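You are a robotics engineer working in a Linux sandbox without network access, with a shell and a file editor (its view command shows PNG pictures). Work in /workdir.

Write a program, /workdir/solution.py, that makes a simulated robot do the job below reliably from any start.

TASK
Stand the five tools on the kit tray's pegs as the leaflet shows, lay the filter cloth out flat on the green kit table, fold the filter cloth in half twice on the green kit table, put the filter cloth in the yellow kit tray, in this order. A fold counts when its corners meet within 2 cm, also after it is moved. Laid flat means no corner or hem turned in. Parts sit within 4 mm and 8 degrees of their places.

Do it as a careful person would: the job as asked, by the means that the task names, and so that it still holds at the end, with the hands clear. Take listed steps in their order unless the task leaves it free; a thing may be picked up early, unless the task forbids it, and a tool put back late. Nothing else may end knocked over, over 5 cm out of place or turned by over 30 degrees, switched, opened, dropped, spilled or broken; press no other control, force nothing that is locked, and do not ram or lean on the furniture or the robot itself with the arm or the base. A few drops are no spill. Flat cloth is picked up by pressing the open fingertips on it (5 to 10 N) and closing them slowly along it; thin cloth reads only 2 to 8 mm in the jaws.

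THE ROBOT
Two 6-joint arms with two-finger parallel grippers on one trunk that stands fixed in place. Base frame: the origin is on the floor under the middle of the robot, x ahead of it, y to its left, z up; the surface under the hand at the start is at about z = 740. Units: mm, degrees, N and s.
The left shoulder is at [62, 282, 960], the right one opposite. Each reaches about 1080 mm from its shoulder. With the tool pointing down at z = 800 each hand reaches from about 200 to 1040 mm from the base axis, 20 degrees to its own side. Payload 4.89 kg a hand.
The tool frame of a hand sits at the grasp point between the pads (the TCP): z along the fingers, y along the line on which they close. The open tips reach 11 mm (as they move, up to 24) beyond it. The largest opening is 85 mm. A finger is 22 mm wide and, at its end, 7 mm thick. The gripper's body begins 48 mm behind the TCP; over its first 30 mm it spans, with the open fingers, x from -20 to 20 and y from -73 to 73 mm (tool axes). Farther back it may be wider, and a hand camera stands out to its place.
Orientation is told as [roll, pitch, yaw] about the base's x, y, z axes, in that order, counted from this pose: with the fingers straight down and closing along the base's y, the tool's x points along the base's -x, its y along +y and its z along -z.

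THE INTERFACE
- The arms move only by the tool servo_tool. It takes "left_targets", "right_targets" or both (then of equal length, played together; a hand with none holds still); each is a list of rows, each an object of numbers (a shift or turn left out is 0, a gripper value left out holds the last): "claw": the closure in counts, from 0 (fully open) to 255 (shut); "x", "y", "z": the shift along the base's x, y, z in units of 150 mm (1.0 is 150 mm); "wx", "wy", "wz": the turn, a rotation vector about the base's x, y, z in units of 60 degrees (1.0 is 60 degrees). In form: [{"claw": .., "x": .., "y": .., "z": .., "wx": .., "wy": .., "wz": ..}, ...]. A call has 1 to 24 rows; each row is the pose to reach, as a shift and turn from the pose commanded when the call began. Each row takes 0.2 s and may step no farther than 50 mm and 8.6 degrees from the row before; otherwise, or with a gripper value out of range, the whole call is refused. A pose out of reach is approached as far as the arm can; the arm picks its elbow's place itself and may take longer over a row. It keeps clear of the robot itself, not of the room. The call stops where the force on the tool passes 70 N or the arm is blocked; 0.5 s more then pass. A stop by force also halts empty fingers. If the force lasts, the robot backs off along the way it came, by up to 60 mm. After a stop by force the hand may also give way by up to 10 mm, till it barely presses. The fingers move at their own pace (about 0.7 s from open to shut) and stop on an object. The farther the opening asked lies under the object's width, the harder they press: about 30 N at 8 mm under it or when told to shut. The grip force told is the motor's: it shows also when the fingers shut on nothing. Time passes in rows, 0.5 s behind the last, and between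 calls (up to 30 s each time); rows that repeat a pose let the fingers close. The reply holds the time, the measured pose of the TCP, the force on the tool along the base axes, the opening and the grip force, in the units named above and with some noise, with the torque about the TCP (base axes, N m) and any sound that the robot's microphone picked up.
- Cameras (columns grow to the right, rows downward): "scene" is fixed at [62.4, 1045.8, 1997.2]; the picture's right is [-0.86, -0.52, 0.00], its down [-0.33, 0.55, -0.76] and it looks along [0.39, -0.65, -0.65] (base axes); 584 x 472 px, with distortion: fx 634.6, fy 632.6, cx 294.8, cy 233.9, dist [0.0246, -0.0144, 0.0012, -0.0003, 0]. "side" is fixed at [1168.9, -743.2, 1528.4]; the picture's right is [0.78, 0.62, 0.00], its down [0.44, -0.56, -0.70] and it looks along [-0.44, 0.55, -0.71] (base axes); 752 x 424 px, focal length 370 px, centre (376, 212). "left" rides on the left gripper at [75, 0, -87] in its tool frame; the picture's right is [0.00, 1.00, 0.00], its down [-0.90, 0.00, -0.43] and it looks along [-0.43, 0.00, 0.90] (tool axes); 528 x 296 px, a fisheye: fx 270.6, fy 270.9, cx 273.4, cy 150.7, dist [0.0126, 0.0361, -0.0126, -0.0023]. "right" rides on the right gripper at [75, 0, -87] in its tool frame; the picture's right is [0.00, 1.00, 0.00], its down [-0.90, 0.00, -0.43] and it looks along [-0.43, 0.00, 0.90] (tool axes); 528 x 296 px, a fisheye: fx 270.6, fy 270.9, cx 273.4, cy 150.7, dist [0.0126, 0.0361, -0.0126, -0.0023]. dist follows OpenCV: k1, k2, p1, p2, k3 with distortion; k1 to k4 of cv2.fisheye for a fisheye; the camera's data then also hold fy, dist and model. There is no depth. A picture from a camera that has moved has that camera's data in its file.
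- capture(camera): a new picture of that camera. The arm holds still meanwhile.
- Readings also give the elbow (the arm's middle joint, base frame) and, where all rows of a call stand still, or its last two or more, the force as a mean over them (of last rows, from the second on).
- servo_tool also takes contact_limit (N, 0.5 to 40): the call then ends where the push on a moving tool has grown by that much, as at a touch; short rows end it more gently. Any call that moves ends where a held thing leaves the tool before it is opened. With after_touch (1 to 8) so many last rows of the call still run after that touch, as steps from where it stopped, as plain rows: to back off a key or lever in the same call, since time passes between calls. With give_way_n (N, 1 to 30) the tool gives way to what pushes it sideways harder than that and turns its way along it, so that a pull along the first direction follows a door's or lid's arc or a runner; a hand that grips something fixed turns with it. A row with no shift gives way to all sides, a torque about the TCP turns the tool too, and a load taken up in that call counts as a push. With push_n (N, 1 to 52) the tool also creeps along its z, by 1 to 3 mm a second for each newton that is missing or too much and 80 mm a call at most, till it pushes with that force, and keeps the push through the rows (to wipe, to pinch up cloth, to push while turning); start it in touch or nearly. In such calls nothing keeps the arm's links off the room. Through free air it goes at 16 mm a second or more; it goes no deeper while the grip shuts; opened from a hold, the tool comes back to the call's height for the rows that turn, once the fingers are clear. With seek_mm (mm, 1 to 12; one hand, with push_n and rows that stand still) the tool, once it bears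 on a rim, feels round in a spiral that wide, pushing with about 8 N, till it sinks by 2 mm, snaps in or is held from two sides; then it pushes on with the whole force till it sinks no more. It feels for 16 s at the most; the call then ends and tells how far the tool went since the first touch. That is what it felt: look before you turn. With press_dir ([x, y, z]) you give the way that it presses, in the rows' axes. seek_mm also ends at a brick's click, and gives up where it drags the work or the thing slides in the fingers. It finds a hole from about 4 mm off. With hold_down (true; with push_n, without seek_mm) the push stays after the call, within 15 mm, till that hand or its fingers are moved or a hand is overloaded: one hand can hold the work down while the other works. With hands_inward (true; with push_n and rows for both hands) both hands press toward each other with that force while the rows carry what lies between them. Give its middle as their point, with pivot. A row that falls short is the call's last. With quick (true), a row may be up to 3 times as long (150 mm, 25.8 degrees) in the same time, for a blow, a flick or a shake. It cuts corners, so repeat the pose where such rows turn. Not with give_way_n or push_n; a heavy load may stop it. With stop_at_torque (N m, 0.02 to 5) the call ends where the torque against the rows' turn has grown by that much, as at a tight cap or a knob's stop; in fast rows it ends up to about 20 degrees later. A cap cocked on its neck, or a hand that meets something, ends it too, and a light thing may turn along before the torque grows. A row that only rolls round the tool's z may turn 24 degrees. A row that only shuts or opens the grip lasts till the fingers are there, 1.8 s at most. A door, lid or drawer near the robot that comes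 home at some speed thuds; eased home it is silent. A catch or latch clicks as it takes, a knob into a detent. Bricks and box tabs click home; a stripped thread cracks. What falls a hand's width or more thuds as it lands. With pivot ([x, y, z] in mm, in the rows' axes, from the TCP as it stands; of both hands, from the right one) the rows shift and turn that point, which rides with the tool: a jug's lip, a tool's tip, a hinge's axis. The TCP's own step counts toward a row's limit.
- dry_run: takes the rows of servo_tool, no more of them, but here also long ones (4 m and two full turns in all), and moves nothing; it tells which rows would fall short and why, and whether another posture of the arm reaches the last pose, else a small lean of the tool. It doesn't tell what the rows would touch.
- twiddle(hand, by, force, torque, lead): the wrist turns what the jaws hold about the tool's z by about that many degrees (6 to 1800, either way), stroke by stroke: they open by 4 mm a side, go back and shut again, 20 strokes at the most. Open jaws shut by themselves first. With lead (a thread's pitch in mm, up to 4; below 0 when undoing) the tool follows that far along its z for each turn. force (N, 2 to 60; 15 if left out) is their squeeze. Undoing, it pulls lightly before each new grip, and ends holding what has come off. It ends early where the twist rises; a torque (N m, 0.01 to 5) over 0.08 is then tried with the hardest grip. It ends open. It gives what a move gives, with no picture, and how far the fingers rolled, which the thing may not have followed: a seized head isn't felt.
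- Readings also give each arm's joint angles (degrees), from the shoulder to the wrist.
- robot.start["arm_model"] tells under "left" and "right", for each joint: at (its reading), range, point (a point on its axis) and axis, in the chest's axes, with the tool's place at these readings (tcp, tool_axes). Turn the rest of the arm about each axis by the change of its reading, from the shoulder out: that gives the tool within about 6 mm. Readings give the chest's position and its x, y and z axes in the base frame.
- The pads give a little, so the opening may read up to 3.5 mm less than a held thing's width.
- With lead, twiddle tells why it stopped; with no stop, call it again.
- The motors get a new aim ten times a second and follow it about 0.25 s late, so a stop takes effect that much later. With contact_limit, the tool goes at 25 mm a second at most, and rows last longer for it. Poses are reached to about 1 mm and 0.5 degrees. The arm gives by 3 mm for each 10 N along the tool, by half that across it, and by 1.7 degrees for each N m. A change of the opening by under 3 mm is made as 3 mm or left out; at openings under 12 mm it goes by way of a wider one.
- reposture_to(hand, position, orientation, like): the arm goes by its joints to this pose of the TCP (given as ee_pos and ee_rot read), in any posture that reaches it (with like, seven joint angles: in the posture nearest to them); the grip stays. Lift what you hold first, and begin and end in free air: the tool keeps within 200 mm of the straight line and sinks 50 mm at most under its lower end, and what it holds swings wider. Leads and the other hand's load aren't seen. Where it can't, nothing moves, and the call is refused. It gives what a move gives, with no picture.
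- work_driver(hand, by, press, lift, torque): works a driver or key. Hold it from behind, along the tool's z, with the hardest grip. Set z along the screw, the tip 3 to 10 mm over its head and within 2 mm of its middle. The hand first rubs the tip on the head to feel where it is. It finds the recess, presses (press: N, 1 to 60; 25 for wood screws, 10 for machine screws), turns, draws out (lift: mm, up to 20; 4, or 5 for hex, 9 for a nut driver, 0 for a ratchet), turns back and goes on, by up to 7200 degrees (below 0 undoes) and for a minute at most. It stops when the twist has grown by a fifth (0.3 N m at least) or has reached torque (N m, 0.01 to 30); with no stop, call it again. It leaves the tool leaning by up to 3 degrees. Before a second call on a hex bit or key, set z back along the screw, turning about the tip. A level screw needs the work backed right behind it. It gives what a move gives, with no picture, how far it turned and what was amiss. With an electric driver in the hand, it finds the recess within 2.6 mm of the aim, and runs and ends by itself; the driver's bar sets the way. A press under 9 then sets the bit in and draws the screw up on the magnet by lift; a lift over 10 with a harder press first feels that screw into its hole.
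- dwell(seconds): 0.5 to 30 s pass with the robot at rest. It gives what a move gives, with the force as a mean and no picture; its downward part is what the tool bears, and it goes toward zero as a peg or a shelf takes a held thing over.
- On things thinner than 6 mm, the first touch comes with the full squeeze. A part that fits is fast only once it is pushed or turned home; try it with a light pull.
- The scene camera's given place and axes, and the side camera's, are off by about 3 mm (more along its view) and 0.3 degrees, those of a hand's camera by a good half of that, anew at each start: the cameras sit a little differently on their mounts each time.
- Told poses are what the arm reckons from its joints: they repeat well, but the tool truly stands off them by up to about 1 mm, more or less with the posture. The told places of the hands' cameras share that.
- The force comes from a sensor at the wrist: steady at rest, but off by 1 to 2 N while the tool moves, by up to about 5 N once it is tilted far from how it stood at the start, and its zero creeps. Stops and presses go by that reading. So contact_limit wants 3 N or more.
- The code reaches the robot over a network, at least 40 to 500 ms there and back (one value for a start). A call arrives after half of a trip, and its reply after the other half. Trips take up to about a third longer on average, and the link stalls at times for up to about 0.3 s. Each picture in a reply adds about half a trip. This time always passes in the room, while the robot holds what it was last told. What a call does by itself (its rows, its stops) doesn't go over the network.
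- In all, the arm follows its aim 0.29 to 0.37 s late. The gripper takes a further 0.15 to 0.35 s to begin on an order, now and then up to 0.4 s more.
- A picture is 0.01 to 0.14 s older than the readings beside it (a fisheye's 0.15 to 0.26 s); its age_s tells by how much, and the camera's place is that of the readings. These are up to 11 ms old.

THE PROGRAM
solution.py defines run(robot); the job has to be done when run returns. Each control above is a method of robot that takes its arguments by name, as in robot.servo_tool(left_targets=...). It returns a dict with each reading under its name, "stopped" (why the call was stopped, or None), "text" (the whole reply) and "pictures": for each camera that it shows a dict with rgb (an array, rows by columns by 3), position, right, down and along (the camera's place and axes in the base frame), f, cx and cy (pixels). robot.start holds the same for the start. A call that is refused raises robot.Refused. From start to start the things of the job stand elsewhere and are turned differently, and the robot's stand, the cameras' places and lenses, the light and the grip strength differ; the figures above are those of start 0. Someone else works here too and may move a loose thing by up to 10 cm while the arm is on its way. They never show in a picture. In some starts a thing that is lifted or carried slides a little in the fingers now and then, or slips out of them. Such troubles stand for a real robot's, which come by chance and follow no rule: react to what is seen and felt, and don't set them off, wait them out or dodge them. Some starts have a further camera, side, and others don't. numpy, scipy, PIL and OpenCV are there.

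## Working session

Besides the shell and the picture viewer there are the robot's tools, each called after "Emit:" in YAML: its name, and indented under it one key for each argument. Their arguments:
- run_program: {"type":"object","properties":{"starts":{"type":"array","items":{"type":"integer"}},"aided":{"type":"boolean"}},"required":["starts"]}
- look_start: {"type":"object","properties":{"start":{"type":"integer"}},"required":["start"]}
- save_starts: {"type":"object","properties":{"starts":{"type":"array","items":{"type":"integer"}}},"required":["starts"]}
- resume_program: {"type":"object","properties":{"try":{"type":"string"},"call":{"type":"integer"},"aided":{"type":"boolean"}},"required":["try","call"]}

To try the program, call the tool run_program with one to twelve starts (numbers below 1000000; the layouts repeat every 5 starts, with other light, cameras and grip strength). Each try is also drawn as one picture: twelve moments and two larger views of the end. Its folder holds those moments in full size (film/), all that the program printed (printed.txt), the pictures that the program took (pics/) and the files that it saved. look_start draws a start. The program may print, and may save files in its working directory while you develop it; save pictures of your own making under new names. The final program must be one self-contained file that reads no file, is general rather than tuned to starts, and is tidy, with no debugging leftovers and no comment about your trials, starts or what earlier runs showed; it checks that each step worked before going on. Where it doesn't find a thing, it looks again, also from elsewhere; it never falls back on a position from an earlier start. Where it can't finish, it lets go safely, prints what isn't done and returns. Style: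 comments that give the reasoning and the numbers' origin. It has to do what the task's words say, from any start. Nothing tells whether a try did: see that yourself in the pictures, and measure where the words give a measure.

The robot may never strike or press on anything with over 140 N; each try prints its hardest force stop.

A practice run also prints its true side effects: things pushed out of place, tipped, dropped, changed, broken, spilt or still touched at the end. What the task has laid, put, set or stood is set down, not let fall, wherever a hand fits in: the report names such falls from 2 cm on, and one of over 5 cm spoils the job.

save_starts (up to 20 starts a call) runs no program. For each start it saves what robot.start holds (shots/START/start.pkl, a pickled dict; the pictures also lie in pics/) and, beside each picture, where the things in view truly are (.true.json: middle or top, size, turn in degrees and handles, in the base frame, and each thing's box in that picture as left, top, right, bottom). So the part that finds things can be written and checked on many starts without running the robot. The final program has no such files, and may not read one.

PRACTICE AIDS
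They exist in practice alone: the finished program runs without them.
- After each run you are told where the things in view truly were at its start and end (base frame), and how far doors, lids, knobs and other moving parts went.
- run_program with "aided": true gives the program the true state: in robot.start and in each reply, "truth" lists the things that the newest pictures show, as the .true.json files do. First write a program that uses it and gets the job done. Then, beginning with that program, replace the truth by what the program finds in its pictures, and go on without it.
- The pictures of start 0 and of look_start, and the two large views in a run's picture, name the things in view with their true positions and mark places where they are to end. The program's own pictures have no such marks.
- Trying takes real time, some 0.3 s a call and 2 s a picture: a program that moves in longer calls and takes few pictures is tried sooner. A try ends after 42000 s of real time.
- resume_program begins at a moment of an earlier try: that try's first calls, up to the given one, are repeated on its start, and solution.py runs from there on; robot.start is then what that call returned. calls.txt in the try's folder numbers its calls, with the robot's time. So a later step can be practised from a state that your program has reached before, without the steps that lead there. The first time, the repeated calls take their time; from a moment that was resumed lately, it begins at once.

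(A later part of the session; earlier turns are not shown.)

View /workdir/tmp/a.png

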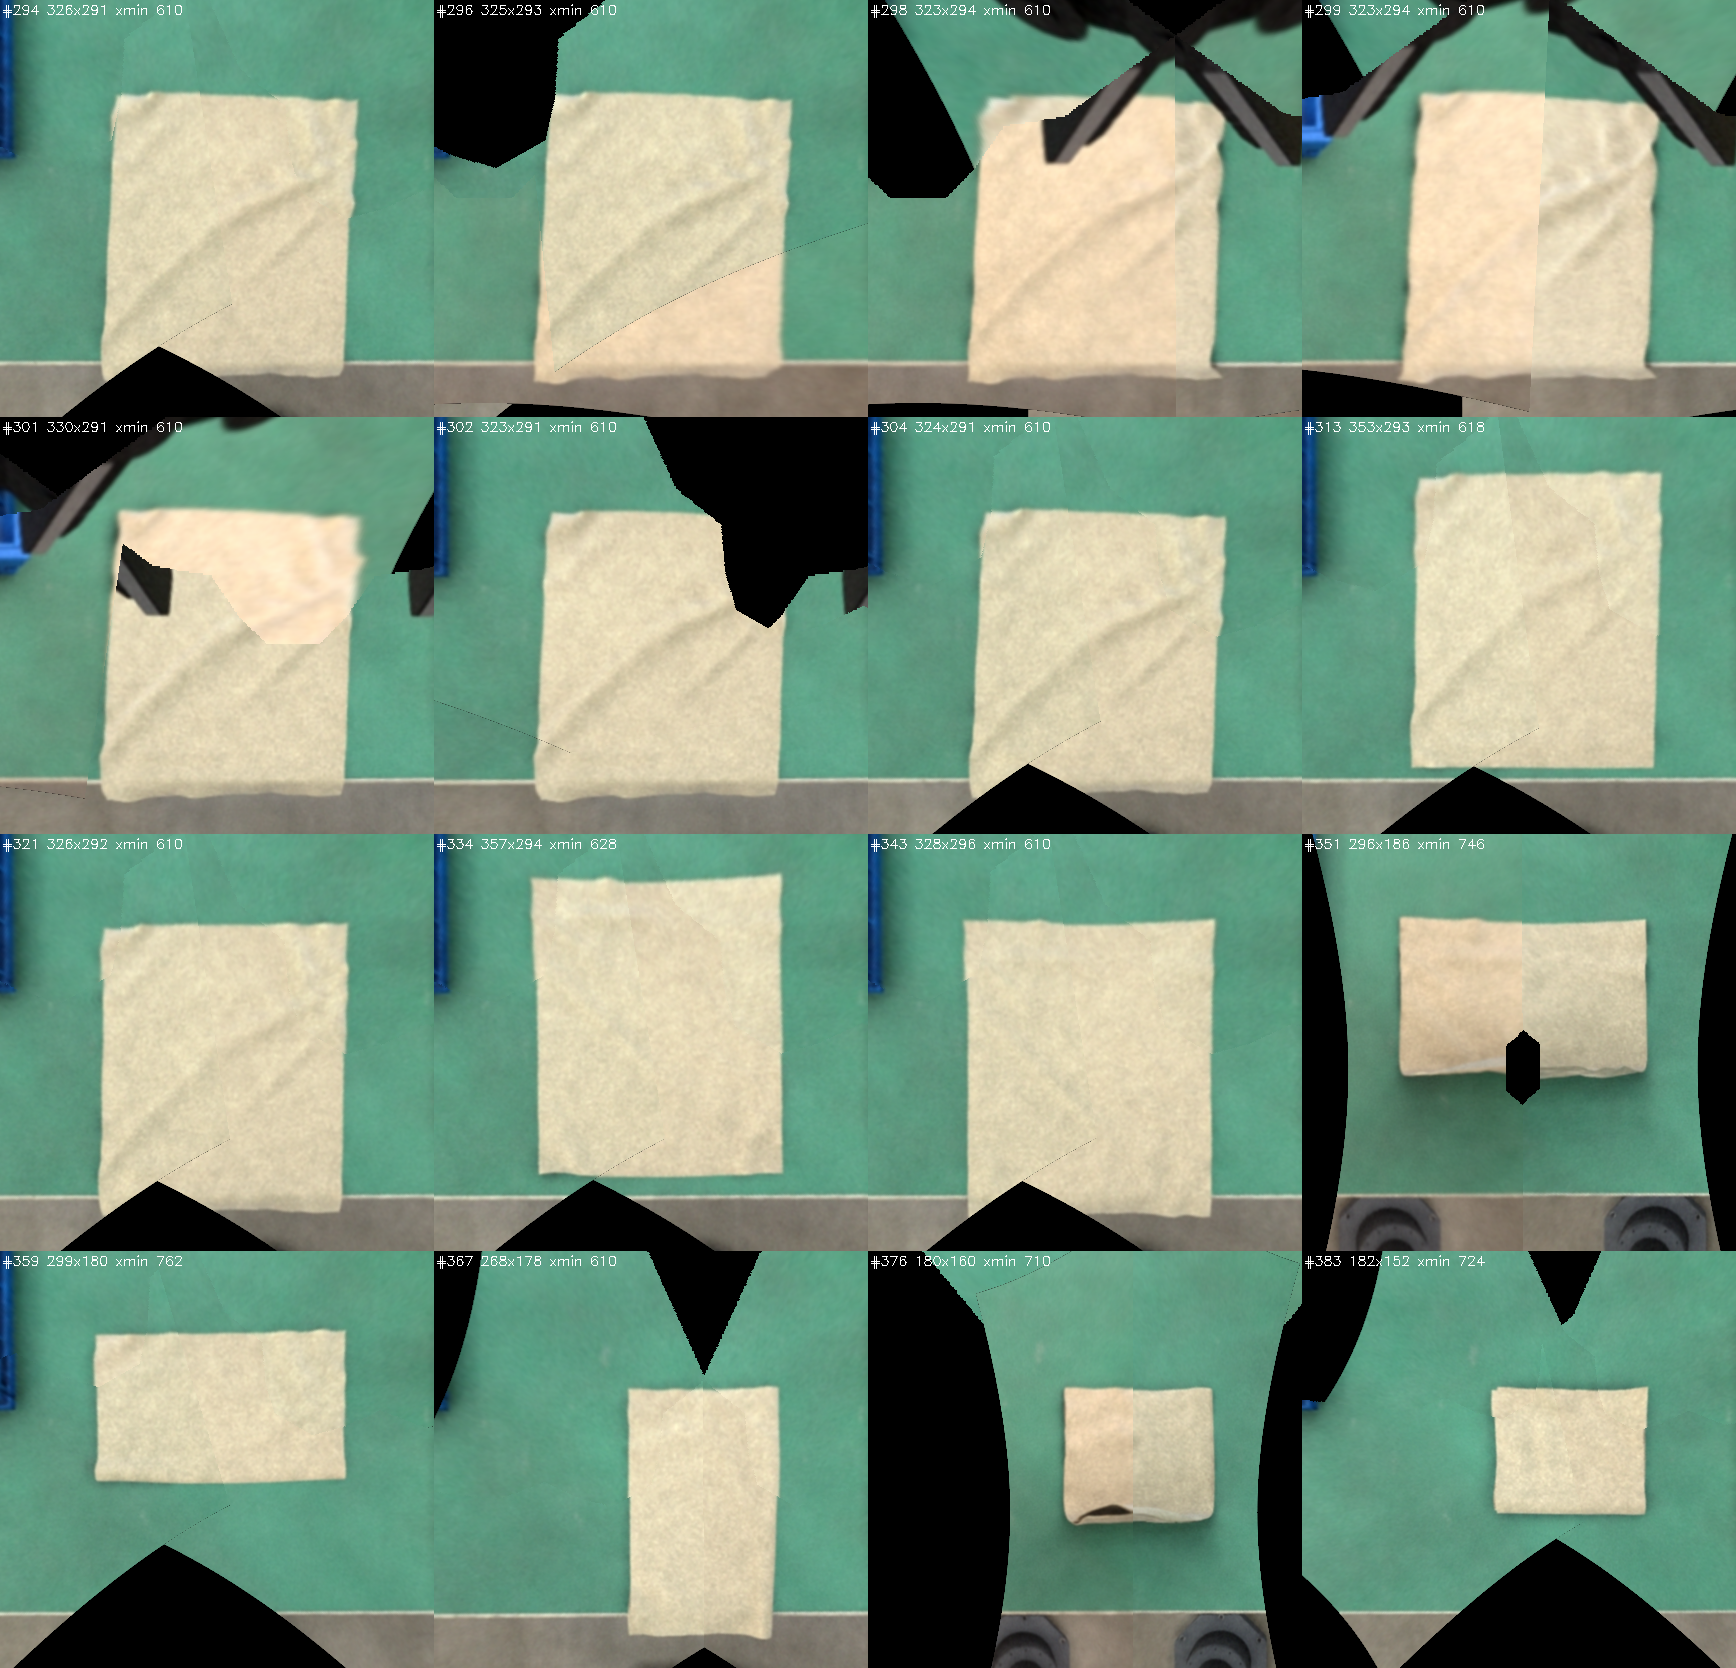

